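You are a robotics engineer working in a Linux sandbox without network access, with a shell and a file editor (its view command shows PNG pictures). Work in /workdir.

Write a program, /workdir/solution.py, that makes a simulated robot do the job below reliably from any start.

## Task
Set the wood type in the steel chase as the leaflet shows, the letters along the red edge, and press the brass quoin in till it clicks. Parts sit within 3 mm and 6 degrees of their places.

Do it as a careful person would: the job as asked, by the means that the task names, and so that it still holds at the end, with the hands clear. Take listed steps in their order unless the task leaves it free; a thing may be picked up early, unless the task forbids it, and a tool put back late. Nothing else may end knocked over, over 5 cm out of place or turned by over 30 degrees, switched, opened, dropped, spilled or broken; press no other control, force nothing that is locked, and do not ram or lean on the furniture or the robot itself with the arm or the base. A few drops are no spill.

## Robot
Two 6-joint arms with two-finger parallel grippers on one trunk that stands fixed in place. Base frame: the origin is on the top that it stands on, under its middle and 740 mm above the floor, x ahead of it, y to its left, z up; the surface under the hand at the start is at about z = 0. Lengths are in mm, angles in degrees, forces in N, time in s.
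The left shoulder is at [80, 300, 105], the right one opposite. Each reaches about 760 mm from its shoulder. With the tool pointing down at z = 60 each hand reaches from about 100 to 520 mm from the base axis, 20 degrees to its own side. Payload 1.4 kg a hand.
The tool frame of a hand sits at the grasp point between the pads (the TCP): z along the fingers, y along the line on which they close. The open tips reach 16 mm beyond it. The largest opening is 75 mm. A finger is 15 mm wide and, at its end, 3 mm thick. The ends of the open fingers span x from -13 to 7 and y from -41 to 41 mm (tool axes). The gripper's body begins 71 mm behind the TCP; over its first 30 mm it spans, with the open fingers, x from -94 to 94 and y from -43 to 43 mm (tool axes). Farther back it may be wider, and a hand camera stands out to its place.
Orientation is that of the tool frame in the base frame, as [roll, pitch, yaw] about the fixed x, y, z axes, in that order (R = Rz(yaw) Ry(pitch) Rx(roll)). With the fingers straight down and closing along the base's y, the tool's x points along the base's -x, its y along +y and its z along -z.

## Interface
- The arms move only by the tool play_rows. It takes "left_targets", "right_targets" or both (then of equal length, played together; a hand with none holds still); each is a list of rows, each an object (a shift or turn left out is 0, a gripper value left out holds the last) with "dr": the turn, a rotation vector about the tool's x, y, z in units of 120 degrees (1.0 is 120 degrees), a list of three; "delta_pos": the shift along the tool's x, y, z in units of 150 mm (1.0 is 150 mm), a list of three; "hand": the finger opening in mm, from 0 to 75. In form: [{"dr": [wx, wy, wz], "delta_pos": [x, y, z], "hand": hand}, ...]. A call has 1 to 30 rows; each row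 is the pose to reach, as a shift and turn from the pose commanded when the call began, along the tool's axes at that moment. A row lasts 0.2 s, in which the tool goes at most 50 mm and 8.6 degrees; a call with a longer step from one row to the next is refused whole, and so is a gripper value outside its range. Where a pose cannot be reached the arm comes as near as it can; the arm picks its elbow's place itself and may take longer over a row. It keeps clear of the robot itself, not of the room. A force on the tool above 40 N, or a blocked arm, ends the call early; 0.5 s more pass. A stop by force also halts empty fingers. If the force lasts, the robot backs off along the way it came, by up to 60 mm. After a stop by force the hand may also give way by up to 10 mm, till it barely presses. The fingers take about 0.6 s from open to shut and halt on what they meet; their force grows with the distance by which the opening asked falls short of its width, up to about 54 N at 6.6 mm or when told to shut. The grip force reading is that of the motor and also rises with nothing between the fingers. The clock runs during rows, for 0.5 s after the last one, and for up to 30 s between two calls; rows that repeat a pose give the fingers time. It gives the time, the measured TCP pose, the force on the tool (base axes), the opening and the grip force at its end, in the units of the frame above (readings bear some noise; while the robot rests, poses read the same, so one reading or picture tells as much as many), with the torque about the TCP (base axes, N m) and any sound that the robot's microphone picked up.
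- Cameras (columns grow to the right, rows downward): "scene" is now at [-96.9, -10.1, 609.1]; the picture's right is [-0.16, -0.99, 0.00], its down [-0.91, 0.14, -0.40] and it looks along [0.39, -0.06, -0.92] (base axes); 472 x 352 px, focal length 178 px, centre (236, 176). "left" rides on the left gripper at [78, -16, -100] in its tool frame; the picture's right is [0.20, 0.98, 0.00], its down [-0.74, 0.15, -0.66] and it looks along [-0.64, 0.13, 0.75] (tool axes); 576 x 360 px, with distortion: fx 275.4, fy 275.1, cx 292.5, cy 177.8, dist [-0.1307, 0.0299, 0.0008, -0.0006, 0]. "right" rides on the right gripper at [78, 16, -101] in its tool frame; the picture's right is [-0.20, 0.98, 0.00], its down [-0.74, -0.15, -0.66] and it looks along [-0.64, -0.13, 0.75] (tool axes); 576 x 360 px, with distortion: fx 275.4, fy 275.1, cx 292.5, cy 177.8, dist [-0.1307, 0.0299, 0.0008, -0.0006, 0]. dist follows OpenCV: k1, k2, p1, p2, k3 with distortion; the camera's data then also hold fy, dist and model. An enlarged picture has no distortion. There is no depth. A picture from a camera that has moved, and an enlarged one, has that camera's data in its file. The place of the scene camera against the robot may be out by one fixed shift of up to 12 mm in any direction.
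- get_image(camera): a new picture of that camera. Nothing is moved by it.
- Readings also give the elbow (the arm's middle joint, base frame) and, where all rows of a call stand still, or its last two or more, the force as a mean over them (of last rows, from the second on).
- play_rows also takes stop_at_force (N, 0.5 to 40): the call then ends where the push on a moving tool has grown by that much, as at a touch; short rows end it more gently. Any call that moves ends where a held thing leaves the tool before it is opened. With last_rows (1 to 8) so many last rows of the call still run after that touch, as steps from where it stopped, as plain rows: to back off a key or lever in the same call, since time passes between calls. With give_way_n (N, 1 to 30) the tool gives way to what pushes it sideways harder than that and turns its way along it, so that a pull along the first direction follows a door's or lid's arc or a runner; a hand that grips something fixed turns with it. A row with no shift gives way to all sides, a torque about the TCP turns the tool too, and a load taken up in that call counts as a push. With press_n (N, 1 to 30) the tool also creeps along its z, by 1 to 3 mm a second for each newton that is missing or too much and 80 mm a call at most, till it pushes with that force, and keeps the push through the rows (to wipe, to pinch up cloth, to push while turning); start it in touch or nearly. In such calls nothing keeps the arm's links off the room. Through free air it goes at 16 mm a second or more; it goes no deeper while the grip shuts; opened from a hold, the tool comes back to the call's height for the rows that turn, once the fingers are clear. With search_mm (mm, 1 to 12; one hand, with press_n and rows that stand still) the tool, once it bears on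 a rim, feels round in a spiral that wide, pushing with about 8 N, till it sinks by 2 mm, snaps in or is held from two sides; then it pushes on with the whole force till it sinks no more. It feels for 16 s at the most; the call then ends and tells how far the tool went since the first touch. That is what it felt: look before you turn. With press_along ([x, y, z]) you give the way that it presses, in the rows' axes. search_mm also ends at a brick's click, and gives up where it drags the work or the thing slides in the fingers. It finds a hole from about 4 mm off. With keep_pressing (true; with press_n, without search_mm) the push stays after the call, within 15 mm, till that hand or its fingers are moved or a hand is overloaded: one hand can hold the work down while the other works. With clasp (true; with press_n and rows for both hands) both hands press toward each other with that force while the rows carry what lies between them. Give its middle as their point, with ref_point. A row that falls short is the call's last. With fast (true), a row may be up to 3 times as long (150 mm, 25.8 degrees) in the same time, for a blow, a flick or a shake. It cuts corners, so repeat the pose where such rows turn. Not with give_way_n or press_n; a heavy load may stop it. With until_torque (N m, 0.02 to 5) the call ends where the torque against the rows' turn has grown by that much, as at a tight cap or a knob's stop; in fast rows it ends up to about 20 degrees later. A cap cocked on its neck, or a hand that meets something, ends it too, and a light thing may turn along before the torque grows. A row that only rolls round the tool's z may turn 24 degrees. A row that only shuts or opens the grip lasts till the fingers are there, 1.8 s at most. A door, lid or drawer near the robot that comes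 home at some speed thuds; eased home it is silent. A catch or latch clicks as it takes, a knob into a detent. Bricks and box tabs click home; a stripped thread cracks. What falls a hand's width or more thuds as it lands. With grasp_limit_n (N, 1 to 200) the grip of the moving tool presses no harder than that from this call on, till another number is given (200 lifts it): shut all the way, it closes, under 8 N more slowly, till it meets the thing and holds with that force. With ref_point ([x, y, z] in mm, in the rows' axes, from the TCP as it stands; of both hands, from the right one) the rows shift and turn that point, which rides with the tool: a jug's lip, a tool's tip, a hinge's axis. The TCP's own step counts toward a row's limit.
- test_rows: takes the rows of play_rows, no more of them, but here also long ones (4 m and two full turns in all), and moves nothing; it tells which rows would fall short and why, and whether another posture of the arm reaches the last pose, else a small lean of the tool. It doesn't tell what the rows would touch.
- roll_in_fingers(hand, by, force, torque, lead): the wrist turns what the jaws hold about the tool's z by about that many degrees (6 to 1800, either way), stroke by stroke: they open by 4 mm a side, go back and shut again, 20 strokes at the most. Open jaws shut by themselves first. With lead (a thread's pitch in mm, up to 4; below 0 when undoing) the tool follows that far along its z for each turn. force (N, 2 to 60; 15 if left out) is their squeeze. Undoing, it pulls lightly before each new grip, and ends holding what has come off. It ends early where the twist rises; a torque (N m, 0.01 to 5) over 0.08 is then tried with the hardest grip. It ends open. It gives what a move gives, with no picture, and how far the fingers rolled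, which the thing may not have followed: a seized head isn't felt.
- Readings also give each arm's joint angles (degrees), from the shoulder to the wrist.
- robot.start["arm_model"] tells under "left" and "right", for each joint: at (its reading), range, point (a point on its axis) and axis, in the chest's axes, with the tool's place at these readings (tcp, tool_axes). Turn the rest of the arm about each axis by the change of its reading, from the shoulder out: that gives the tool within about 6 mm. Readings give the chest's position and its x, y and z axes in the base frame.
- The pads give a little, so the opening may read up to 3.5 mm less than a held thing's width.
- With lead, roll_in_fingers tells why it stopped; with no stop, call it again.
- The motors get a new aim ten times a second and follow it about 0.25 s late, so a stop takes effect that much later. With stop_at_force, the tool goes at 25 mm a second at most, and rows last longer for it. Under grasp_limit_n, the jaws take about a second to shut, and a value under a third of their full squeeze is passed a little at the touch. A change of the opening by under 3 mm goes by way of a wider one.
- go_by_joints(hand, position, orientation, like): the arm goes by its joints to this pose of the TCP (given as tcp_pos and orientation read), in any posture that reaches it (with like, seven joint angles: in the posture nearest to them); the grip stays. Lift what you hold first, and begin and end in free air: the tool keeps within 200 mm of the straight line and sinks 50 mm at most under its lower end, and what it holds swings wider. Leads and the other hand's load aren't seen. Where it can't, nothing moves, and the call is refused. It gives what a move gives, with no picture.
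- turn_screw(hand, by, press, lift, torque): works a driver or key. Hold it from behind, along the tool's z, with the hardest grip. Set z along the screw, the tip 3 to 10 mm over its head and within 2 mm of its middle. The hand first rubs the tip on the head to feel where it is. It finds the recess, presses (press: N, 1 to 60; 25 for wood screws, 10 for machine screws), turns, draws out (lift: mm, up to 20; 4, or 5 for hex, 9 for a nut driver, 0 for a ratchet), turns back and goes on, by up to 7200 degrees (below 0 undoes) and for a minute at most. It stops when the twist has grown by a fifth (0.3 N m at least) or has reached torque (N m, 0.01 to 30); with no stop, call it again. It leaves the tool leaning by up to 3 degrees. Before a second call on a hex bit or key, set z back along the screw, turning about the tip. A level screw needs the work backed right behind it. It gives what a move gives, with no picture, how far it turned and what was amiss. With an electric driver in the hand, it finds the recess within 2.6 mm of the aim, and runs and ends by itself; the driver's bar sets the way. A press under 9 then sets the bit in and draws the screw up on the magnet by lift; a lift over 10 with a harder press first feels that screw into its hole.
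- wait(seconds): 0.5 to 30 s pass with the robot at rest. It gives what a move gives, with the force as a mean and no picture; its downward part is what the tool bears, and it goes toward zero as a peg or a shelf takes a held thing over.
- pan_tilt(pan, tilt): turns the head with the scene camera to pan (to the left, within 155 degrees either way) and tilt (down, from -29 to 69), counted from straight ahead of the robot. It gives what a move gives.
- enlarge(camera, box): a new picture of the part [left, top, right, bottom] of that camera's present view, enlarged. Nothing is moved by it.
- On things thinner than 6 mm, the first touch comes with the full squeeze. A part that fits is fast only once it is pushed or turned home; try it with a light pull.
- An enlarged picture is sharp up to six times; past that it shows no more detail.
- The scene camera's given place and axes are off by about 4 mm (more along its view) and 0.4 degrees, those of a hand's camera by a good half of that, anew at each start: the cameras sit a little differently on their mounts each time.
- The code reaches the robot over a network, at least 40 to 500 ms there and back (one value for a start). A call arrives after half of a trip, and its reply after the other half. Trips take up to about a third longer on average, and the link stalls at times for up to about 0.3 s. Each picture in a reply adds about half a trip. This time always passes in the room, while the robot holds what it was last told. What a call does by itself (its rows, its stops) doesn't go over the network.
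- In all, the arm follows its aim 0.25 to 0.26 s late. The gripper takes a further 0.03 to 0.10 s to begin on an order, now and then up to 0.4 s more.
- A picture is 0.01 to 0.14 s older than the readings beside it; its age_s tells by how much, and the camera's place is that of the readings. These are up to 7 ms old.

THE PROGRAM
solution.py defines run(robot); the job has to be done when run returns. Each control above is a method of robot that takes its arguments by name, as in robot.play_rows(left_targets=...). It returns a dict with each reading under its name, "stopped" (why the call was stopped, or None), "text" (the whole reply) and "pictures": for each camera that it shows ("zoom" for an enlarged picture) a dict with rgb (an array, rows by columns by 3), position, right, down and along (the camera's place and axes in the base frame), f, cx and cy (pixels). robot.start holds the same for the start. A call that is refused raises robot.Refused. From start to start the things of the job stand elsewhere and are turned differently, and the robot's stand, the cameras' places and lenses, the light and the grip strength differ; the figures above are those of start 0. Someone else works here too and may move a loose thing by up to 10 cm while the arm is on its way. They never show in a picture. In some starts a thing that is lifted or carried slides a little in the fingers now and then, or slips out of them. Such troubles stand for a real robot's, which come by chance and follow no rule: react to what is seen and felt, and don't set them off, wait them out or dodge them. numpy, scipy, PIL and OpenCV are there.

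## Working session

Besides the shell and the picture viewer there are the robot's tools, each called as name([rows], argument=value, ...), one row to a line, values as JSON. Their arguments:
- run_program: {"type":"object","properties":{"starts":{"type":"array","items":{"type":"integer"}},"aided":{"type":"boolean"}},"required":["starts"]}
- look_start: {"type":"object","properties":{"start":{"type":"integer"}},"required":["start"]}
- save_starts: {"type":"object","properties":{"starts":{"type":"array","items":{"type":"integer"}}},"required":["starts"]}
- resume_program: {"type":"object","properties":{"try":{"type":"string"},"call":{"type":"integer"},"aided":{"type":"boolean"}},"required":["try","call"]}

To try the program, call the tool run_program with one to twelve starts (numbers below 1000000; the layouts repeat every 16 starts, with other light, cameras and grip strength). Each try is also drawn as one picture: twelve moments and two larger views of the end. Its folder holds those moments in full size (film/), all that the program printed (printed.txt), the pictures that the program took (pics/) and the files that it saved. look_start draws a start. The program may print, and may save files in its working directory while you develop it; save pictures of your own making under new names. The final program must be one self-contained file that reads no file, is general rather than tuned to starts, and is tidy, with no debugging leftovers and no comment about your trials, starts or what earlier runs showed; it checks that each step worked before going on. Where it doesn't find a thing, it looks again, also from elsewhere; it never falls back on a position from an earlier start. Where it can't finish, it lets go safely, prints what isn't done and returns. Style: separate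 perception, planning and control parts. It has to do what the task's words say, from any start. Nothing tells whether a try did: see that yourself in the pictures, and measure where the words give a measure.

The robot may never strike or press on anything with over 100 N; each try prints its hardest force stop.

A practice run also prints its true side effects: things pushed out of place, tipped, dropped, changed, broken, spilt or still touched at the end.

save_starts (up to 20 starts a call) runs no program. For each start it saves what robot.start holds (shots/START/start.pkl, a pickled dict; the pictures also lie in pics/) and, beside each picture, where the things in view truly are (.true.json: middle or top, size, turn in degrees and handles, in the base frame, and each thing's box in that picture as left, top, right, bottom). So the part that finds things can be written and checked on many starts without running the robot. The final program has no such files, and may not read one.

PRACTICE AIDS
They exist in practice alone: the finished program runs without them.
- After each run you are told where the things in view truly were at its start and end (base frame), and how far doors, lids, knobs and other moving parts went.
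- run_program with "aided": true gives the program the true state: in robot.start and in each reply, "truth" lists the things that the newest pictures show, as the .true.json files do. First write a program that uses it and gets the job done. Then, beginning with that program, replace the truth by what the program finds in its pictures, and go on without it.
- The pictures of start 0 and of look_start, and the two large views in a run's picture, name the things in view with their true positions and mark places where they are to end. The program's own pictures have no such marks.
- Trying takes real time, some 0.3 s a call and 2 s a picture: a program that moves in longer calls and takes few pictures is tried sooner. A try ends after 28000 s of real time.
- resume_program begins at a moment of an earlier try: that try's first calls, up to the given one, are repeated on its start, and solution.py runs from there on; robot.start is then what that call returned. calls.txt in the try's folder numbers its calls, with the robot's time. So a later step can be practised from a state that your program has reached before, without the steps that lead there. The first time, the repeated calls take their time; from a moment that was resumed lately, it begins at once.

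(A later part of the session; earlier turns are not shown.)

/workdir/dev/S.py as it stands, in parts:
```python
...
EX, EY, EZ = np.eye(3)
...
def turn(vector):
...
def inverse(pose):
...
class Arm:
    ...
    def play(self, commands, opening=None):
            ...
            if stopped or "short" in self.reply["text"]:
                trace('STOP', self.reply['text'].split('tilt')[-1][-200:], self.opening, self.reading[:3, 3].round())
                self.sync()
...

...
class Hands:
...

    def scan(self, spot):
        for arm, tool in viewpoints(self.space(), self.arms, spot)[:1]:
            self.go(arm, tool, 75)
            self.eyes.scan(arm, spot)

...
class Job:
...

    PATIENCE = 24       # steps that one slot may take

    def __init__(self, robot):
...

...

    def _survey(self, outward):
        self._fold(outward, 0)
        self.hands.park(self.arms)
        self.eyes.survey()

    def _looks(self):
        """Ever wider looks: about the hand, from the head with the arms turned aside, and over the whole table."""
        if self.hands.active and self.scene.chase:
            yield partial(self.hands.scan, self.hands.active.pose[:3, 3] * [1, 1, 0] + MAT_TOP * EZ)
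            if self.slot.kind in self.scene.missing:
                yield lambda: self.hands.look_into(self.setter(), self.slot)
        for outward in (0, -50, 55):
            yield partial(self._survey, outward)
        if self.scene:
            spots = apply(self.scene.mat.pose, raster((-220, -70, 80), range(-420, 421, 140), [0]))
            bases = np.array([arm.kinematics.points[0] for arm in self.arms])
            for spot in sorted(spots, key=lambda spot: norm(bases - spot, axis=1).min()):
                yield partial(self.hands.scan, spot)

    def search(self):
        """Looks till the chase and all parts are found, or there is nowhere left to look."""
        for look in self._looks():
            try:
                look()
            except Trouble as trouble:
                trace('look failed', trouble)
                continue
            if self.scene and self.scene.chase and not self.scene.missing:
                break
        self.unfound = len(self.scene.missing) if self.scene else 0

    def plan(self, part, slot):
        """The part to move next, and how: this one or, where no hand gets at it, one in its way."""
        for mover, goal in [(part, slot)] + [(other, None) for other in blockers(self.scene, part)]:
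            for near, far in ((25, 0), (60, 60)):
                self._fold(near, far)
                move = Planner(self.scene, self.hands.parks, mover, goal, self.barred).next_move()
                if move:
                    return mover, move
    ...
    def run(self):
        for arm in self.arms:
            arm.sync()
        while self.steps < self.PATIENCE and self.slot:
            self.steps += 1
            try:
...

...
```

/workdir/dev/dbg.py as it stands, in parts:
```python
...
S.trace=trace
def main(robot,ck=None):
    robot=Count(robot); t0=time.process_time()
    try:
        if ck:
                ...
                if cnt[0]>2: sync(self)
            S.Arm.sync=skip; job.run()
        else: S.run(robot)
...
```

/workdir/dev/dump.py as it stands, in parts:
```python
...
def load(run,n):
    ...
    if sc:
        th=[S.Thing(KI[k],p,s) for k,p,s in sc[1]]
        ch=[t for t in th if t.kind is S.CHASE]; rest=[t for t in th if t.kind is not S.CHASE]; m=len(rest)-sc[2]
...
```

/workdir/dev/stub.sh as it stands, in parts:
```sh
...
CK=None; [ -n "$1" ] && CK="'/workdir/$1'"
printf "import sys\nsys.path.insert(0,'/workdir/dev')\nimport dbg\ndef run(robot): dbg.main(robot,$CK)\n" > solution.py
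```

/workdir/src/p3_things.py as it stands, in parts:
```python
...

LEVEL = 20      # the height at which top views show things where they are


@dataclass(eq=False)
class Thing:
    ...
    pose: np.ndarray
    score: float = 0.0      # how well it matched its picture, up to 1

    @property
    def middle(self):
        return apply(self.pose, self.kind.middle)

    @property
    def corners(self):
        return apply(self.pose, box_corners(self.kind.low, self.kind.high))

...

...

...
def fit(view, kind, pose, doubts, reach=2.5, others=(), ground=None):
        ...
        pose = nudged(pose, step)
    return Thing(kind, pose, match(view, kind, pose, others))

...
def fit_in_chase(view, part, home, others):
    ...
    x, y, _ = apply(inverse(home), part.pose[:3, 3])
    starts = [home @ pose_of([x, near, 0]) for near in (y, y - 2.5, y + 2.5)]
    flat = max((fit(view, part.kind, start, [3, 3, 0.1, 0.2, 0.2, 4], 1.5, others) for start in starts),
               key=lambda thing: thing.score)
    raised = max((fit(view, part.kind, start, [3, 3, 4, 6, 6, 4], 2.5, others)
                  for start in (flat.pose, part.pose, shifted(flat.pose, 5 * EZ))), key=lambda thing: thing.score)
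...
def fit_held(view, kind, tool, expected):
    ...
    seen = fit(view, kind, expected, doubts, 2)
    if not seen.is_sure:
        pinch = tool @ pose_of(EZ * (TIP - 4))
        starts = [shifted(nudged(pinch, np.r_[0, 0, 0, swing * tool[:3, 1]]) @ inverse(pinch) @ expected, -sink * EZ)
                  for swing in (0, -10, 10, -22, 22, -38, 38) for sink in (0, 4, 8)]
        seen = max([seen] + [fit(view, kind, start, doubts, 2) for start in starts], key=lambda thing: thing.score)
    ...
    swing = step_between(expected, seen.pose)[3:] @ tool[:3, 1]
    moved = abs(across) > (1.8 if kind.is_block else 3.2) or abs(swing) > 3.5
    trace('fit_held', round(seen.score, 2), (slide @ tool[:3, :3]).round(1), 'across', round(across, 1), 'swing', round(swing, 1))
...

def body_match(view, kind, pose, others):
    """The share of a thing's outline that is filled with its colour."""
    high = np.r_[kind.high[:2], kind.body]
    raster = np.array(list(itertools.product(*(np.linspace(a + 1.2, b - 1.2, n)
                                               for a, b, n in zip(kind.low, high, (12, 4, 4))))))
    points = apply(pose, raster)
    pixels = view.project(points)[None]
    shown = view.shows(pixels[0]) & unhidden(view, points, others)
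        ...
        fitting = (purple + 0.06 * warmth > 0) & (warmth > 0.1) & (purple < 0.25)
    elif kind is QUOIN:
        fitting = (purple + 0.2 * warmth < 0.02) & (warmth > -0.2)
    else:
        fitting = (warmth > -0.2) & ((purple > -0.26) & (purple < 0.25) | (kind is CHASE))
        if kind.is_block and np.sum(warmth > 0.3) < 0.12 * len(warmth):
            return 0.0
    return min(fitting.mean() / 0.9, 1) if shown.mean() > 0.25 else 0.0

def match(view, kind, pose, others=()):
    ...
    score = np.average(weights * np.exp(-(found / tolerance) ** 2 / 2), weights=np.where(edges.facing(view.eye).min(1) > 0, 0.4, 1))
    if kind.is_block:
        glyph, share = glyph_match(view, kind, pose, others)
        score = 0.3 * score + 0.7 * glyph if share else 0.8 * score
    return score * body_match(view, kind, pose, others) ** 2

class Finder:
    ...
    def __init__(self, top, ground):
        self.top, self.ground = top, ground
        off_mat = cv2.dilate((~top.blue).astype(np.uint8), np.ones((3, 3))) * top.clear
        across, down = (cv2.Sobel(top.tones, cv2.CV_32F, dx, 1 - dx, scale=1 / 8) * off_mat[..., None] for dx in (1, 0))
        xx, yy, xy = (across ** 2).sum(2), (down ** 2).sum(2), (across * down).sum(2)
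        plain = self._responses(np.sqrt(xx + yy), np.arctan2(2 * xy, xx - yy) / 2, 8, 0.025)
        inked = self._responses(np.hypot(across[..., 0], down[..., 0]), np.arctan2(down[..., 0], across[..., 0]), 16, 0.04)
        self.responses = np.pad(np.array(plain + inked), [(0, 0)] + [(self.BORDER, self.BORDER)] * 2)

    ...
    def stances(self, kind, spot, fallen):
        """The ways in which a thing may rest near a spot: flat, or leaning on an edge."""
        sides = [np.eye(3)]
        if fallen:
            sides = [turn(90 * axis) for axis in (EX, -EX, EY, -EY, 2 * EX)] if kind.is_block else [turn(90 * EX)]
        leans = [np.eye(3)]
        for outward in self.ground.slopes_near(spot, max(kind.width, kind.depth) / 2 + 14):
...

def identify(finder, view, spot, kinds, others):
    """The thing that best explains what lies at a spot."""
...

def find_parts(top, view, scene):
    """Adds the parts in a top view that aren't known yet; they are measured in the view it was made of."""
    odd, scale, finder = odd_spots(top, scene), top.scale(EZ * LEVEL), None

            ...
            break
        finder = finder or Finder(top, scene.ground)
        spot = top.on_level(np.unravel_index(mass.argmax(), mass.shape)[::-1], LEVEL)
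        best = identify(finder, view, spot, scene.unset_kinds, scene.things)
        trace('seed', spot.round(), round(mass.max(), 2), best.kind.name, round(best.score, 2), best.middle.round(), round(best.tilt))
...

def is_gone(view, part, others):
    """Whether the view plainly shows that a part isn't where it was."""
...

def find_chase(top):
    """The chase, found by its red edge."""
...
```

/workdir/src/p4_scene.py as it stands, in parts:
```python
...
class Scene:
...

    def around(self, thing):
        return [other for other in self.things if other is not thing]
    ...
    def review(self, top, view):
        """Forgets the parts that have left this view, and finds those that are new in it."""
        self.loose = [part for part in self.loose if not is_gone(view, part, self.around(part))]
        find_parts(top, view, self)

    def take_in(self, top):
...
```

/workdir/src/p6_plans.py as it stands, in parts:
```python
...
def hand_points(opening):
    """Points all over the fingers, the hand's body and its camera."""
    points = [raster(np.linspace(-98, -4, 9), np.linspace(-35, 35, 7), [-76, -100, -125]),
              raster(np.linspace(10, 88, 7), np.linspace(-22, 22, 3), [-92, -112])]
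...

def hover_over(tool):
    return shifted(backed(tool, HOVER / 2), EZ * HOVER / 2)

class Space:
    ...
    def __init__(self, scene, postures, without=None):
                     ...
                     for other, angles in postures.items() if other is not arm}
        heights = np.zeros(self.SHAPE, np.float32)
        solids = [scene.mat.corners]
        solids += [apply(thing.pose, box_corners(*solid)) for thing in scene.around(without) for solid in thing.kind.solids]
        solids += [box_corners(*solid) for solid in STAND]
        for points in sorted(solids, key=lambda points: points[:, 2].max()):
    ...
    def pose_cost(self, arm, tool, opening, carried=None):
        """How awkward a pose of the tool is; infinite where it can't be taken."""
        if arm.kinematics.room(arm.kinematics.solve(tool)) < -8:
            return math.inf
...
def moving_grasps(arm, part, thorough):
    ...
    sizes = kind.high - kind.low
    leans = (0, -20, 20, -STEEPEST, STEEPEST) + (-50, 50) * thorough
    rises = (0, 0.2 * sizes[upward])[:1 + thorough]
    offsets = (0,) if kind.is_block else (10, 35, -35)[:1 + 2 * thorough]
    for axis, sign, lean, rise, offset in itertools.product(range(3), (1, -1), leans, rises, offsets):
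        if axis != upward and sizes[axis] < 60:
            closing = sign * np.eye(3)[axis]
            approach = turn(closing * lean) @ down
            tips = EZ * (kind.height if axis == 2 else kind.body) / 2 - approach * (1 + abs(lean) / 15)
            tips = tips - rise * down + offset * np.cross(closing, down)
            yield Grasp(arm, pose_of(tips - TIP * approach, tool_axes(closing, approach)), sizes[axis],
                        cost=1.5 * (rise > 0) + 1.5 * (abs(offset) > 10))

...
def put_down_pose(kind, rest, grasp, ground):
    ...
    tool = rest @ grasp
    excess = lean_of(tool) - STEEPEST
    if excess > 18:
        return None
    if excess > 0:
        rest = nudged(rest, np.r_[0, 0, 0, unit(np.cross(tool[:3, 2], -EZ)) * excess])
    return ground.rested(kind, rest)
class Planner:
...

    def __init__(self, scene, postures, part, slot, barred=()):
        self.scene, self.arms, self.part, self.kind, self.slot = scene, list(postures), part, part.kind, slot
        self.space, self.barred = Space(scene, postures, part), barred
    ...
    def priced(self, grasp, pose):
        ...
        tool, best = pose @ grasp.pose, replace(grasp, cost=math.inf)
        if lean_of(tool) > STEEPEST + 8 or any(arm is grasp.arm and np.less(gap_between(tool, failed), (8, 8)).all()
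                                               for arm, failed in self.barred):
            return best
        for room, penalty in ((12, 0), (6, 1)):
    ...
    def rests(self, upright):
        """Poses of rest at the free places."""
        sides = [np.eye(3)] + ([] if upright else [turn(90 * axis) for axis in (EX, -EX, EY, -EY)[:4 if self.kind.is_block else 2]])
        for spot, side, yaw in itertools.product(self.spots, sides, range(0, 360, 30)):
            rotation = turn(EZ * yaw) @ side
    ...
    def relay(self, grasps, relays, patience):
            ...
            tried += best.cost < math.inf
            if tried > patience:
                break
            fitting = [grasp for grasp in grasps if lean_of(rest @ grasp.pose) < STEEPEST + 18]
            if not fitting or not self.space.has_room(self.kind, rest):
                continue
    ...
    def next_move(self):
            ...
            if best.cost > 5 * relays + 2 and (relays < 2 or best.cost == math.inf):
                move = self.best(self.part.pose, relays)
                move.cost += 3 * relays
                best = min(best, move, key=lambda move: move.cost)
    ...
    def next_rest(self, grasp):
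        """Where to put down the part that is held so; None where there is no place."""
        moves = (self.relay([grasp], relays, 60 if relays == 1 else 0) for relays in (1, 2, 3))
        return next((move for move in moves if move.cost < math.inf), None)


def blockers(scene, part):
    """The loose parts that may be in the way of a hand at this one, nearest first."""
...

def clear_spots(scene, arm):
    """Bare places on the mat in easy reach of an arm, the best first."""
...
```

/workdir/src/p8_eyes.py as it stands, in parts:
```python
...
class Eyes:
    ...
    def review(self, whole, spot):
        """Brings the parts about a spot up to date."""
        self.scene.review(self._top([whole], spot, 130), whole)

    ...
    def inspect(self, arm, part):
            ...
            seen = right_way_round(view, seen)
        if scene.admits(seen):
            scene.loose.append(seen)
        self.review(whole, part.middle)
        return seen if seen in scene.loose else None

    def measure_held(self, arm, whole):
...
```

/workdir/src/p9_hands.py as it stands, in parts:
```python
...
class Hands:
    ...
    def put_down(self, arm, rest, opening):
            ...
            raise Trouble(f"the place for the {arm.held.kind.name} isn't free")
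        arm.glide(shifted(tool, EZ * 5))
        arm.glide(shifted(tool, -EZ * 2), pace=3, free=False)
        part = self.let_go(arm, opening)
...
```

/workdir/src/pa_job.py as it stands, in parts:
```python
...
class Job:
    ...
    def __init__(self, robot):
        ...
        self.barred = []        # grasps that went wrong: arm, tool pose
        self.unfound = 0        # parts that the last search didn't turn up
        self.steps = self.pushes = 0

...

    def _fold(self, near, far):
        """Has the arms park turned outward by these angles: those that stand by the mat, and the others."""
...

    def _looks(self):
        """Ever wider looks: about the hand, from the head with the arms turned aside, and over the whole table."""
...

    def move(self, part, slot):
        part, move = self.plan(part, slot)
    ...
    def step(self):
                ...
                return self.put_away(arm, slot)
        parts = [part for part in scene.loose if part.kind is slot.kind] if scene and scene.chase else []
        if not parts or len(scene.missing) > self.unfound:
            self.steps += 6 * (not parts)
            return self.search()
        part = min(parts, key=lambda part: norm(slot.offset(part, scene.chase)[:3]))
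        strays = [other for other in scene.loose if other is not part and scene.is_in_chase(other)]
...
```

View /workdir/pics/a.png

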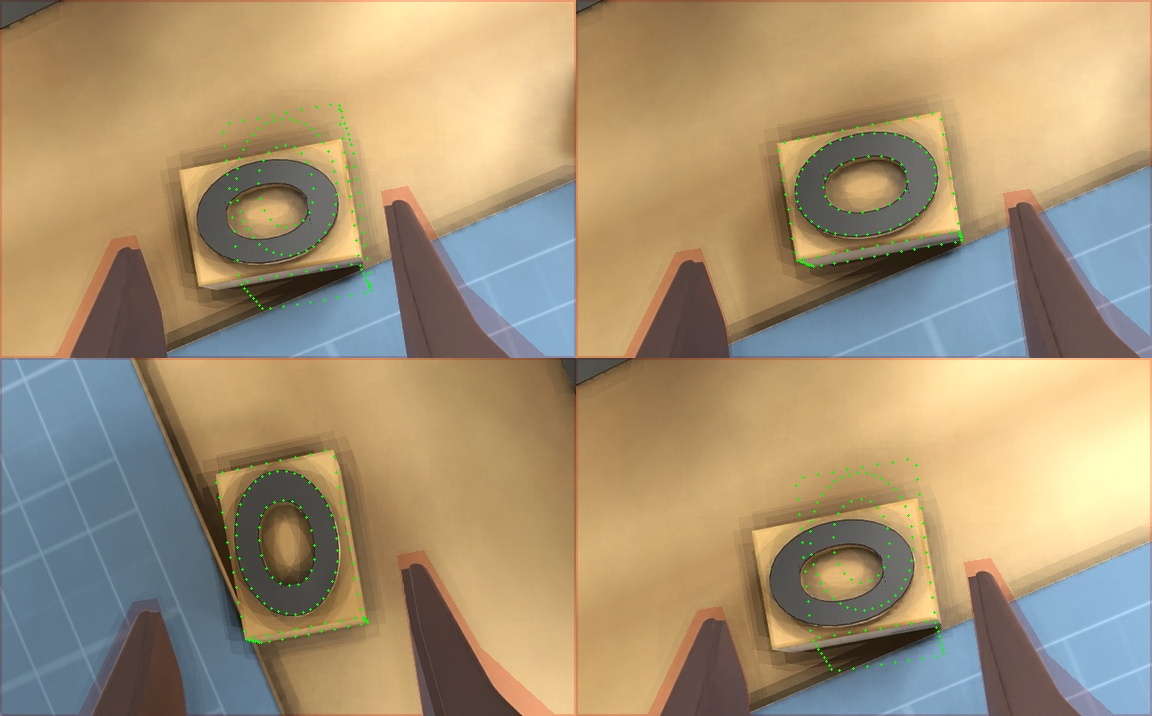

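```bash
cd /workdir/dev; cat ck.py; python3 - <<'E'
import dump,S as M,dbg,numpy as np
from S import *
M.trace=lambda *a,**k:None
class R: start=None; Refused=Exception
dbg.Count(R)
job=dbg.U(open('../runs/020_start32/ck/182.pkl','rb')).load()
part=min((p for p in job.scene.loose if p.kind is O),key=lambda p:norm(p.middle-[155,-306,10]))
p,m=job.plan(part,job.slot); tool=shifted(part.pose@m.grasp.pose,[4.8,1,11.5])
print(tool.round(2))
for t in job.scene.things:
    if norm(t.middle-part.middle)<200 and t is not part: print(t.kind.name,t.middle.round(),'\n',apply(inverse(tool),t.corners)[1::2].round().tolist())
print(apply(inverse(tool),[[x,-300,6] for x in (180,220,260,300)]).round())
E
```

```text
import sys,glob,os; sys.path.insert(0,'/workdir/dev')
import dbg; from S import *
def load(f): return dbg.U(open(f,'rb')).load()
if __name__=='__main__':
    for f in sorted(glob.glob(f'/workdir/runs/{sys.argv[1]}/ck/*.pkl'),key=lambda f:int(os.path.basename(f)[:-4]))[:int(sys.argv[2])]:
        j=load(f); a=j.hands.active
        if a: print(os.path.basename(f),a.side,a.bias,a.band,(a.aim-a.angles),a.senses)
[[  -0.77    0.23   -0.6   171.45]
 [   0.18    0.97    0.14 -307.24]
 [   0.62   -0.     -0.79   41.49]
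 [   0.      0.      0.      1.  ]]
bat [ 285. -292.   16.] 
 [[-83.0, 60.0, -49.0], [-106.0, 55.0, -67.0], [-78.0, 25.0, -45.0], [-101.0, 20.0, -63.0]]
pumpkin [ 225. -211.   16.] 
 [[-21.0, 88.0, -1.0], [-18.0, 118.0, 2.0], [-46.0, 93.0, -20.0], [-42.0, 122.0, -17.0]]
P [ 162. -235.   14.] 
 [[7.0, 76.0, 18.0], [12.0, 51.0, 28.0], [16.0, 84.0, 31.0], [22.0, 59.0, 42.0]]
[[ -27.    9.   24.]
 [ -58.   18.   -0.]
 [ -89.   27.  -24.]
 [-119.   36.  -48.]]
```

```bash
cd /workdir/dev; python3 - <<'E'
from ed import *
rep('p3_things.py',
('''    score: float = 0.0      # how well it matched its picture, up to 1
''','''    score: float = 0.0      # how well it matched its picture, up to 1
    range: float = 0.0      # and from how far that was taken
'''),
('''    @property
    def is_sure(self):''','''    @property
    def is_on_end(self):
        return not self.kind.is_block and abs(self.pose[2, 0]) > 0.7

    @property
    def is_sure(self):'''),
("    return Thing(kind, pose, match(view, kind, pose, others))","    return Thing(kind, pose, match(view, kind, pose, others), norm(pose[:3, 3] - view.eye))"),
('''    starts = [home @ pose_of([x, near, 0]) for near in (y, y - 2.5, y + 2.5)]
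    flat = max((fit(view, part.kind, start, [3, 3, 0.1, 0.2, 0.2, 4], 1.5, others) for start in starts),
               key=lambda thing: thing.score)
''','''    starts = [home @ pose_of([x * part.kind.is_block, near, 0]) for near in (y, y - 2.5, y + 2.5)]
    axes = np.kron(np.eye(2), home[:3, :3])
    doubts = axes @ spread([3 if part.kind.is_block else 0.1, 3, 0.1, 0.2, 0.2, 4]) @ axes.T
    flat = max((fit(view, part.kind, start, doubts, 1.5, others) for start in starts), key=lambda thing: thing.score)
'''),
("abs(across) > (1.8 if kind.is_block else 3.2) or abs(swing) > 3.5","np.greater(np.abs([across, swing]), (1.8, 3.5) if kind.is_block else (3.2, 2.2)).any()"),
('''def body_match(view, kind, pose, others):
    """The share of a thing's outline that is filled with its colour."""''','''def slit_match(view, pose, others):
    """How plainly the quoin's slit shows, up to 1; it passes where its top is out of sight."""
    x, y = np.meshgrid(np.arange(-48, 49, 4), np.arange(-4.5, 4.6, 0.5))
    points = apply(pose, np.dstack([x, y, np.full(x.shape, QUOIN.height)]))
    pixels = view.project(points)
    shown = view.shows(pixels).all(0) & unhidden(view, points[9], others)
    if unit(view.eye - points[9, 12]) @ pose[:3, 2] < 0.35 or shown.sum() < 5:
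        return 0.9
    warmth = np.median(sample(view.tones[..., 0], pixels)[:, shown], 1)
    return np.clip((min(warmth[:5].max(), warmth[-5:].max()) - warmth[5:-5].min()) / 0.1, 0, 1)


def body_match(view, kind, pose, others, inked):
    """The share of a thing's outline that is filled with its colour, or with ink if that should show."""'''),
('''    raster = np.array(list(itertools.product(*(np.linspace(a + 1.2, b - 1.2, n)
                                               for a, b, n in zip(kind.low, high, (12, 4, 4))))))
    points = apply(pose, raster)
''','''    low = kind.low + EZ * (kind is QUOIN) * (QUOIN.TAPER - 1)
    points = apply(pose, raster(*map(np.linspace, low + 1.2, high - 1.2, (12, 4, 4))))
'''),
("        fitting = (warmth > -0.2) & ((purple","        fitting = (warmth > (-0.2 if inked else 0.25)) & ((purple"),
('''    if kind.is_block:
        glyph, share = glyph_match(view, kind, pose, others)
        score = 0.3 * score + 0.7 * glyph if share else 0.8 * score
    return score * body_match(view, kind, pose, others) ** 2''','''    if kind is QUOIN:
        score *= 0.6 + 0.4 * slit_match(view, pose, others)
    if kind.is_block:
        glyph, share = glyph_match(view, kind, pose, others)
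        score = 0.3 * score + 0.7 * glyph if share else 0.8 * score
    inked = kind is CHASE or (view.eye - apply(pose, EZ * kind.height)) @ pose[:3, 2] > 0
    return score * body_match(view, kind, pose, others, inked) ** 2'''),
('''        sides = [np.eye(3)]
        if fallen:
            sides = [turn(90 * axis) for axis in (EX, -EX, EY, -EY, 2 * EX)] if kind.is_block else [turn(90 * EX)]
''','''        sides = SIDES[1:6 if kind.is_block else 4 if kind is QUOIN else 2] if fallen else SIDES[:1]
'''),
('''LEVEL = 20      # the height at which top views show things where they are
''','''LEVEL = 20      # the height at which top views show things where they are
SIDES = [turn(90 * axis) for axis in (0 * EX, EX, -EX, 2 * EX, EY, -EY)]    # that a part may rest on
'''),
("def find_parts(top, view, scene):\n    \"\"\"Adds the parts in a top view that aren't known yet; they are measured in the view it was made of.\"\"\"\n    odd, scale, finder = odd_spots(top, scene), top.scale(EZ * LEVEL), None",
 "def find_parts(finder, view, scene):\n    \"\"\"Adds the parts in a top view that aren't known yet; they are measured in the view it was made of.\"\"\"\n    top = finder.top\n    odd, scale = odd_spots(top, scene), top.scale(EZ * LEVEL)"),
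("        finder = finder or Finder(top, scene.ground)\n",""),
("identify(finder, view, spot, scene.unset_kinds, scene.things)","identify(finder, view, spot, scene)"),
('''        self.top, self.ground = top, ground
        off_mat''','''        self.top, self.ground = top, ground

    @cached_property
    def responses(self):
        """How strong the edges of each direction are about each place: any edges, then those of ink."""
        top = self.top
        off_mat'''),
("        self.responses = np.pad(","        return np.pad("),
)
sub('p3_things.py',"def identify(","def find_parts(",'''def identify(finder, view, spot, scene, hunch=None):
    """The thing that best explains what lies at a spot; hunch is what was taken to lie there."""
    missing = scene.missing

    def merit(thing):
        return thing.score - 0.1 * (thing.tilt > 135) - 0.03 * (thing.tilt > 45) - 0.06 * (thing.kind not in missing)

    def fits(kinds, fallen):
        return [fit_resting(view, kind, pose, finder.ground, scene.things)
                for kind in kinds for pose in finder.guesses(kind, spot, fallen, 2 + fallen)]

    found = fits(scene.unset_kinds, False)
    if hunch:
        found.append(fit_resting(view, hunch.kind, hunch.pose, finder.ground, scene.things))
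    best = max(found, key=merit)
    if best.score < 0.62 or not best.kind.is_block:
        found += fits([kind for kind in scene.unset_kinds if kind is best.kind or kind in missing and best.score < 0.62], True)
    return max(found, key=merit)


''')
sub('p3_things.py',"def is_gone(","def find_chase(",'''def is_in_plain_view(view, part):
    shown = view.shows(view.project(part.corners)) & (part.corners @ view.pose[:3, 2] > view.eye @ view.pose[:3, 2])
    return shown.all() and view.scale(part.middle) > 0.9 and unit(view.eye - part.middle)[2] > 0.55


def is_gone(view, part, others):
    """Whether the view plainly shows that a part isn't where it was."""
    return (is_in_plain_view(view, part)
            and fit(view, part.kind, part.pose, [2, 2, 1, 2, 2, 3], 2.5, others).score < min(0.3, 0.6 * part.score))


''')
rep('p4_scene.py',
('''    def around(self, thing):''','''    @property
    def doubtful(self):
        """The loose parts that matched poorly, seem to have fallen over, or are more than there are of their kind."""
        surplus = Counter(part.kind for part in self.loose + self.placed) - Counter(PARTS)
        return [part for part in self.loose if not part.is_sure or part.tilt > 45 or part.kind in surplus]

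    def around(self, thing):'''),
('''        """Forgets the parts that have left this view, and finds those that are new in it."""
        self.loose = [part for part in self.loose if not is_gone(view, part, self.around(part))]
        find_parts(top, view, self)
''','''        """Forgets the parts that have left this view, judges the doubtful ones anew where it is as near as
        their last one, and finds those that are new in it."""
        self.loose = [part for part in self.loose if not is_gone(view, part, self.around(part))]
        finder = Finder(top, self.ground)
        for part in self.doubtful:
            if norm(part.middle - view.eye) < 1.1 * part.range and is_in_plain_view(view, part) and is_in_plain_view(top, part):
                self.loose.remove(part)
                seen = identify(finder, view, part.middle, self, part)
                trace('rejudge', part.kind.name, round(part.score, 2), round(part.tilt), '->', seen.kind.name, round(seen.score, 2), seen.middle.round(), round(seen.tilt))
                if self.admits(seen):
                    self.loose.append(seen)
        find_parts(finder, view, self)
'''))
rep('p8_eyes.py',
('''        if not seen.is_sure:
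            finder = Finder(self._top([whole, view], part.middle, 110), ground)
            rival = identify(finder, whole, part.middle, scene.unset_kinds, others)
''','''        if not seen.is_sure or seen.tilt > 45 or not seen.kind.is_block:
            rival = identify(Finder(self._top([whole, view], part.middle, 110), ground), whole, part.middle, scene, seen)
'''),
('''        if scene.admits(seen):
            scene.loose.append(seen)
        self.review(whole, part.middle)
''','''        if scene.admits(seen):
            scene.loose.append(seen)
        seen.range = 0      # the whole picture has nothing to add
        self.review(whole, part.middle)
'''),
('''        self.scene.review(self._top([whole], spot, 130), whole)''','''        if whole.pose[2, 2] < -0.4:
            self.scene.review(self._top([whole], spot, 130), whole)'''))

rep('p6_plans.py',
('''    points = [raster(np.linspace(-98, -4, 9), np.linspace(-35, 35, 7), [-76, -100, -125]),''','''    points = [raster(np.linspace(-100, -4, 9), np.linspace(-44, 44, 9), [-67, -96, -125]),'''),
('''def hover_over(tool):
    return shifted''','''def steepest(part):
    """The most that a hand at this part leans."""
    return 64 if part.is_on_end else STEEPEST


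def hover_over(tool):
    if lean_of(tool) > STEEPEST + 10:
        return backed(tool, HOVER + 10)
    return shifted'''),
('''        solids += [apply(thing.pose, box_corners(*solid)) for thing in scene.around(without) for solid in thing.kind.solids]
''','''        for thing in scene.around(without):
            berth = np.array([0, 10, 10]) * thing.is_on_end
            solids += [apply(thing.pose, box_corners(low - berth, high + berth)) for low, high in thing.kind.solids]
'''),
('''        heights = np.zeros(self.SHAPE, np.float32)
''','''        self.effort = 0     # poses looked at
        heights = np.zeros(self.SHAPE, np.float32)
'''),
('''        if arm.kinematics.room(arm.kinematics.solve(tool)) < -8:''','''        self.effort += 1
        if arm.kinematics.room(arm.kinematics.solve(tool)) < -8:'''),
('''    leans = (0, -20, 20, -STEEPEST, STEEPEST) + (-50, 50) * thorough
    rises = (0, 0.2 * sizes[upward])[:1 + thorough]
    offsets = (0,) if kind.is_block else (10, 35, -35)[:1 + 2 * thorough]
    for axis, sign, lean, rise, offset in itertools.product(range(3), (1, -1), leans, rises, offsets):
''','''    leans = (0, -20, 20, -STEEPEST, STEEPEST) + (-50, 50) * thorough
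    rises, offsets = (0, 0.2 * sizes[upward]), (0,) if kind.is_block else (10, 35, -35)
    if part.is_on_end:
        leans, rises, offsets = (-70, -62, -52, 52, 62, 70), (10, 30), (0,)
    elif upward == 1 and not kind.is_block:
        rises = np.add(rises, 4 - sizes[upward] / 2)
    for axis, sign, lean, rise, offset in itertools.product(range(3), (1, -1), leans, rises[:1 + thorough], offsets[:1 + 2 * thorough]):
'''),
("cost=1.5 * (rise > 0) +","cost=1.5 * (rise > rises[0]) +"),
('''    excess = lean_of(tool) - STEEPEST
    if excess > 18:
        return None
    if excess > 0:
''','''    excess = lean_of(tool) - steepest(Thing(kind, rest))
    if excess > (18 if kind.is_block else 6):
        return None
    if excess > 0 and kind.is_block:
'''),
('''        if lean_of(tool) > STEEPEST + 8 or any(arm is grasp.arm and np.less(gap_between(tool, failed), (8, 8)).all()
                                               for arm, failed in self.barred):
''','''        if lean_of(tool) > steepest(Thing(self.kind, pose)) + 8 or any(
                arm is grasp.arm and np.less(gap_between(tool, failed), (8, 8)).all() for arm, failed in self.barred):
'''),
('''        sides = [np.eye(3)] + ([] if upright else [turn(90 * axis) for axis in (EX, -EX, EY, -EY)[:4 if self.kind.is_block else 2]])
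''','''        sides = SIDES[:1] if upright else SIDES[::-1] if self.slot else SIDES[:4 + 2 * self.kind.is_block]
'''),
('''            if tried > patience:
                break
            fitting = [grasp for grasp in grasps if lean_of(rest @ grasp.pose) < STEEPEST + 18]
''','''            if tried > patience or self.space.effort > self.EFFORT:
                break
            limit = steepest(Thing(self.kind, rest)) + (18 if self.kind.is_block else 6)
            fitting = [grasp for grasp in grasps if lean_of(rest @ grasp.pose) < limit]
'''),
('''    def __init__(self, scene, postures, part, slot, barred=()):
''','''    EFFORT = 8000       # poses that are looked at for each number of moves

    def __init__(self, scene, postures, part, slot, barred=()):
'''),
('''                move = self.best(self.part.pose, relays)
''','''                self.space.effort = 0
                move = self.best(self.part.pose, relays)
'''),
('''        moves = (self.relay([grasp], relays, 60 if relays == 1 else 0) for relays in (1, 2, 3))
        return next((move for move in moves if move.cost < math.inf), None)
''','''        for relays in (1, 2, 3):
            self.space.effort = 0
            move = self.relay([grasp], relays, 60 if relays == 1 else 0)
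            if move.cost < math.inf:
                return move
        return None
'''),
)
sub('p6_plans.py',"def blockers(","def clear_spots(",'''def blockers(scene, postures, part, slot, barred):
    """The loose parts in the way of the hand that would take this one, were they not there."""
    move = Planner(replace(scene, loose=[part]), postures, part, slot, barred).next_move()
    if not move:
        return []
    hand = apply(part.pose @ move.grasp.pose, hand_points(round(move.grasp.opening)))
    gaps = {other: other.distance(hand).min() for other in scene.loose if other is not part}
    return sorted((other for other in gaps if gaps[other] < 30), key=gaps.get)


''')
rep('p9_hands.py',("        arm.glide(shifted(tool, EZ * 5))\n","        arm.settle(shifted(tool, EZ * 5))\n"))
sub('pa_job.py',"    def _looks(self):","    def move(self",'''    def _scans(self, spots):
        return [partial(self.hands.scan, spot * [1, 1, 0] + MAT_TOP * EZ) for spot in spots]

    def _looks(self):
        """Ever wider looks: about the hand, from the head with the arms turned aside, at what is in doubt,
        and over the whole table."""
        if self.hands.active and self.scene.chase:
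            yield from self._scans([self.hands.active.pose[:3, 3]])
            if self.hands.at_chase:
                yield lambda: self.hands.look_into(self.setter(), self.slot)
        for outward in (0, -50, 55):
            yield partial(self._survey, outward)
        if self.scene:
            yield from self._scans([part.middle for part in self.scene.doubtful])
            spots = apply(self.scene.mat.pose, raster((-220, -70, 80), range(-420, 421, 140), [0]))
            bases = np.array([arm.kinematics.points[0] for arm in self.arms])
            yield from self._scans(sorted(spots, key=lambda spot: norm(bases - spot, axis=1).min()))

    def search(self):
        """Looks till the chase and the part that is due are found, or there is nowhere left to look."""
        for look in self._looks():
            try:
                look()
            except Trouble as trouble:
                trace('look failed', trouble)
                continue
            if self.candidates and (self.hands.active or not self.scene.missing or look.args == (55,)):
                return

    def plan(self, part, slot):
        """The part to move next, and how: this one or, where no hand gets at it, one in its way."""
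        def movers():
            yield part, slot
            yield from ((other, None) for other in blockers(self.scene, self.hands.parks, part, slot, self.barred))

        for mover, goal in movers():
            for near, far in ((25, 0), (60, 60)):
                self._fold(near, far)
                move = Planner(self.scene, self.hands.parks, mover, goal, self.barred).next_move()
                if move:
                    return mover, move
        self.barred = []
        self.scene.loose.remove(part)
        self.hands.scan(part.middle * [1, 1, 0] + MAT_TOP * EZ)
        raise Trouble(f"no hand can take hold of the {part.kind.name}")

''')
rep('pa_job.py',
("        self.unfound = 0        # parts that the last search didn't turn up\n",""),
('''    def _fold(self''','''    @property
    def candidates(self):
        """The loose parts of the kind that is due, once the chase is found too."""
        return [part for part in self.scene.loose if part.kind is self.slot.kind] if self.scene and self.scene.chase else []

    def _fold(self'''),
('''        parts = [part for part in scene.loose if part.kind is slot.kind] if scene and scene.chase else []
        if not parts or len(scene.missing) > self.unfound:
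            self.steps += 6 * (not parts)
            return self.search()
        part = min(parts, key''','''        if not self.candidates:
            return self.search()
        part = min(self.candidates, key'''))
E
sed -n '/def search/,/def plan/p' ../src/pa_job.py
```

```text
    def search(self):
        """Looks till the chase and the part that is due are found, or there is nowhere left to look."""
        for look in self._looks():
            try:
                look()
            except Trouble as trouble:
                trace('look failed', trouble)
                continue
            if self.candidates and (self.hands.active or not self.scene.missing or look.args == (55,)):
                return

    def plan(self, part, slot):
```

```bash
cd /workdir/dev; python3 - <<'E'
from ed import *
sub('pa_job.py',"    def _survey(self","    def plan(self",'''    def _survey(self, outward):
        self._fold(outward, 0)
        self.hands.park(self.arms)
        self.eyes.survey()

    def take_stock(self):
        """Surveys the table, with the arms turned aside in other ways while they may hide something."""
        for outward in self.ASIDE:
            with suppress(Trouble):
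                self._survey(outward)
            if self.scene and self.scene.chase and not self.scene.missing:
                return

    def _looks(self):
        """Ever wider looks: about the hand, from the head, at what is in doubt, and all over the table."""
        if self.hands.active and self.scene.chase:
            spot = self.hands.active.pose[:3, 3]
            yield partial(self.hands.scan, spot)
            if self.scene.chase.distance(spot) < 100:
                yield lambda: self.hands.look_into(self.setter(), self.slot)
        yield from (partial(self._survey, outward) for outward in self.ASIDE)
        if self.scene:
            spots = apply(self.scene.mat.pose, raster((-220, -70, 80), range(-420, 421, 140), [0]))
            bases = np.array([arm.kinematics.points[0] for arm in self.arms])
            spots = sorted(spots, key=lambda spot: norm(bases - spot, axis=1).min())
            yield from (partial(self.hands.scan, spot) for spot in [part.middle for part in self.scene.doubtful] + spots)

    def search(self):
        """Looks till the chase and the part that is due are found."""
        for look in self._looks():
            with suppress(Trouble):
                look()
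            if self.candidates:
                return
        self.steps += self.PATIENCE // 3
        raise Trouble(f"the {self.slot.kind.name if self.scene and self.scene.chase else 'chase'} isn't to be seen")

''')
rep('pa_job.py',("    PATIENCE = 24       # steps that one slot may take\n","    PATIENCE = 30           # steps that one slot may take\n    ASIDE = (0, -50, 55)    # how far the arms are turned outward for a survey\n"),
("self.hands.scan(part.middle * [1, 1, 0] + MAT_TOP * EZ)","self.hands.scan(part.middle)"),
("            arm.sync()\n        while","            arm.sync()\n        self.take_stock()\n        while"))
rep('p9_hands.py',("    def scan(self, spot):\n","    def scan(self, spot):\n        \"\"\"Has a hand's camera look over the table about a spot.\"\"\"\n        spot = np.r_[spot[:2], MAT_TOP]\n"))
rep('p7_arm.py',("trace('STOP', self.reply['text'].split('tilt')[-1][-200:],","trace('STOP', self.reply['stopped'], [l for l in self.reply['text'].split('\\n') if 'short' in l],"))
s=open('dbg.py').read()
s=s.replace("            S.Arm.sync=skip; job.run()","            S.Job.take_stock=lambda s:None\n            S.Arm.sync=skip; job.run()")
s=s.replace("def main(robot,ck=None):\n    robot=Count(robot); t0=time.process_time()\n",'''def drops(p,kinds,seed):
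    """emulate slips: let go somewhere in a carry"""
    rng=np.random.default_rng(seed); rj=S.Arm.run_joints; tv=S.Hands._travel; st={'n':0,'last':None}
    def travel(self,arm,target,opening=None):
        if arm.held and (not kinds or arm.held.kind.name in kinds) and st.get(arm.held.kind.name,0)<st.get('max',1) and rng.random()<p:
            st[arm.held.kind.name]=st.get(arm.held.kind.name,0)+1; st['last']=arm
        return tv(self,arm,target,opening)
    def run_joints(self,path,free=True,opening=None):
        if st['last'] is not self: return rj(self,path,free,opening)
        st['last']=None; path=list(path); k=int(rng.integers(1,len(path)+2)); path=(path+[path[-1]]*3)[:k+2]
        cm=[self.kinematics.forward(a+self.bias) for a in path][:28]
        rows=self._rows(cm,None); L=rows[self.side+'_targets']
        for r in L[min(k,len(L))-1:]: r['hand']=self.opening+12
        self.robot.play_rows(**rows); self.command=cm[-1]; self.aim=self.goal=path[len(cm)-1]
        trace('DROP',self.held.kind.name,k,len(path))
        self.play([self.command],0)
    S.Hands._travel=travel; S.Arm.run_joints=run_joints
def main(robot,ck=None,drop=None):
    if drop: drops(*drop,int(abs(robot.start['left_tcp_pos'][0]*10+robot.start['right_tcp_pos'][2]*1000)))
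    robot=Count(robot); t0=time.process_time()
''')
open('dbg.py','w').write(s)
s=open('stub.sh').read().replace("dbg.main(robot,$CK)","dbg.main(robot,$CK,${2:-None})")
open('stub.sh','w').write(s)
s=open('dump.py').read().replace("S.Thing(KI[k],p,s) for","S.Thing(KI[k],p,s,700) for")
open('dump.py','w').write(s)
E
python3 build.py; cat > t29.py <<'E'
import dump,S as M,numpy as np,dbg,time
from S import *
M.trace=lambda *a,**k:None
# slit evidence on all quoin pictures
for run,n,l in dump.find(r'(inspect|check|held) quoin','0[12][08]*'):
    a,v,(t,),sc=dump.load(run,n)
    print(run,n,l.split()[1],l.split()[3],round(slit_match(v,t.pose,()),2),round(match(v,QUOIN,t.pose,()),2))
for run,n,l in dump.find(r'survey','020*'):
    if n>1: continue
    a,v,t,sc=dump.load(run,n)
    for p in sc.loose:
        if p.kind is QUOIN: print(run,round(p.score,2),round(slit_match(v,p.pose,()),2),round(fit_resting(v,QUOIN,p.pose,sc.ground).score,2))
E
python3 t29.py
```

```text
018_start3 1 inspect 0.69 1.0 0.69
018_start3 4 inspect 0.45 0.04 0.27
018_start3 6 inspect 0.68 0.01 0.42
018_start3 7 inspect 0.68 0.05 0.43
018_start3 8 inspect 0.0 0.04 0.0
018_start3 10 inspect 0.57 0.03 0.35
018_start3 12 inspect 0.62 0.07 0.41
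018_start3 13 inspect 0.55 0.03 0.34
018_start3 15 inspect 0.14 0.0 0.09
020_start32 97 inspect 0.81 1.0 0.78
020_start32 99 held 0.69 1.0 0.53
020_start32 101 check 0.75 1.0 0.74
020_start32 103 check 0.75 1.0 0.72
020_start34 83 inspect 0.6 1.0 0.62
020_start34 86 held 0.76 1.0 0.66
020_start34 88 check 0.73 1.0 0.74
020_start34 90 check 0.72 1.0 0.63
020_start37 79 inspect 0.67 1.0 0.68
020_start37 81 held 0.79 1.0 0.68
020_start37 83 check 0.8 1.0 0.72
020_start37 85 check 0.83 1.0 0.63
020_start32 0.69 1.0 0.72
020_start33 0.77 1.0 0.83
020_start34 0.73 1.0 0.78
020_start37 0.83 1.0 0.78
020_start38 0.67 1.0 0.82
```

```bash
cd /workdir && wc -l src/* && ls dev && ls runs | tail -20
```

```text
    13 src/head.py
    94 src/p0_geometry.py
   203 src/p1_things.py
   312 src/p2_view.py
   453 src/p3_things.py
    97 src/p4_scene.py
   115 src/p5_kinematics.py
   391 src/p6_plans.py
   232 src/p7_arm.py
   173 src/p8_eyes.py
   228 src/p9_hands.py
   195 src/pa_job.py
  2506 total
S.py
__pycache__
build.py
cal.pkl
cal2.pkl
ck.py
dbg.py
dev_montage.py
dump.py
ed.py
exp_click.py
exp_survey.py
g0.py
glyph.pkl
glyph.py
glyphs.txt
kin.py
m.py
maps.pkl
meas.pkl
meas.py
mkglyph.py
mont.py
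plot.py
stub.sh
t1.py
t10.py
t11.py
t12.py
t13.py
t14.py
t15.py
t16.py
t17.py
t18.py
t19.py
t2.py
t20.py
t21.py
t22.py
t23.py
t24.py
t25.py
t26.py
t27.py
t28.py
t29.py
t3.py
t30.py
t4.py
t5.py
t6.py
t7.py
t8.py
t9.py
truth.py
xl.py
010_start8
010_start9
011_start19
011_start21
011_start3
011_start5
012_start3
013_start3
014_start3
015_start3
016_start3
017_start3
018_start3
019_start3
020_start32
020_start33
020_start34
020_start36
020_start37
020_start38
```

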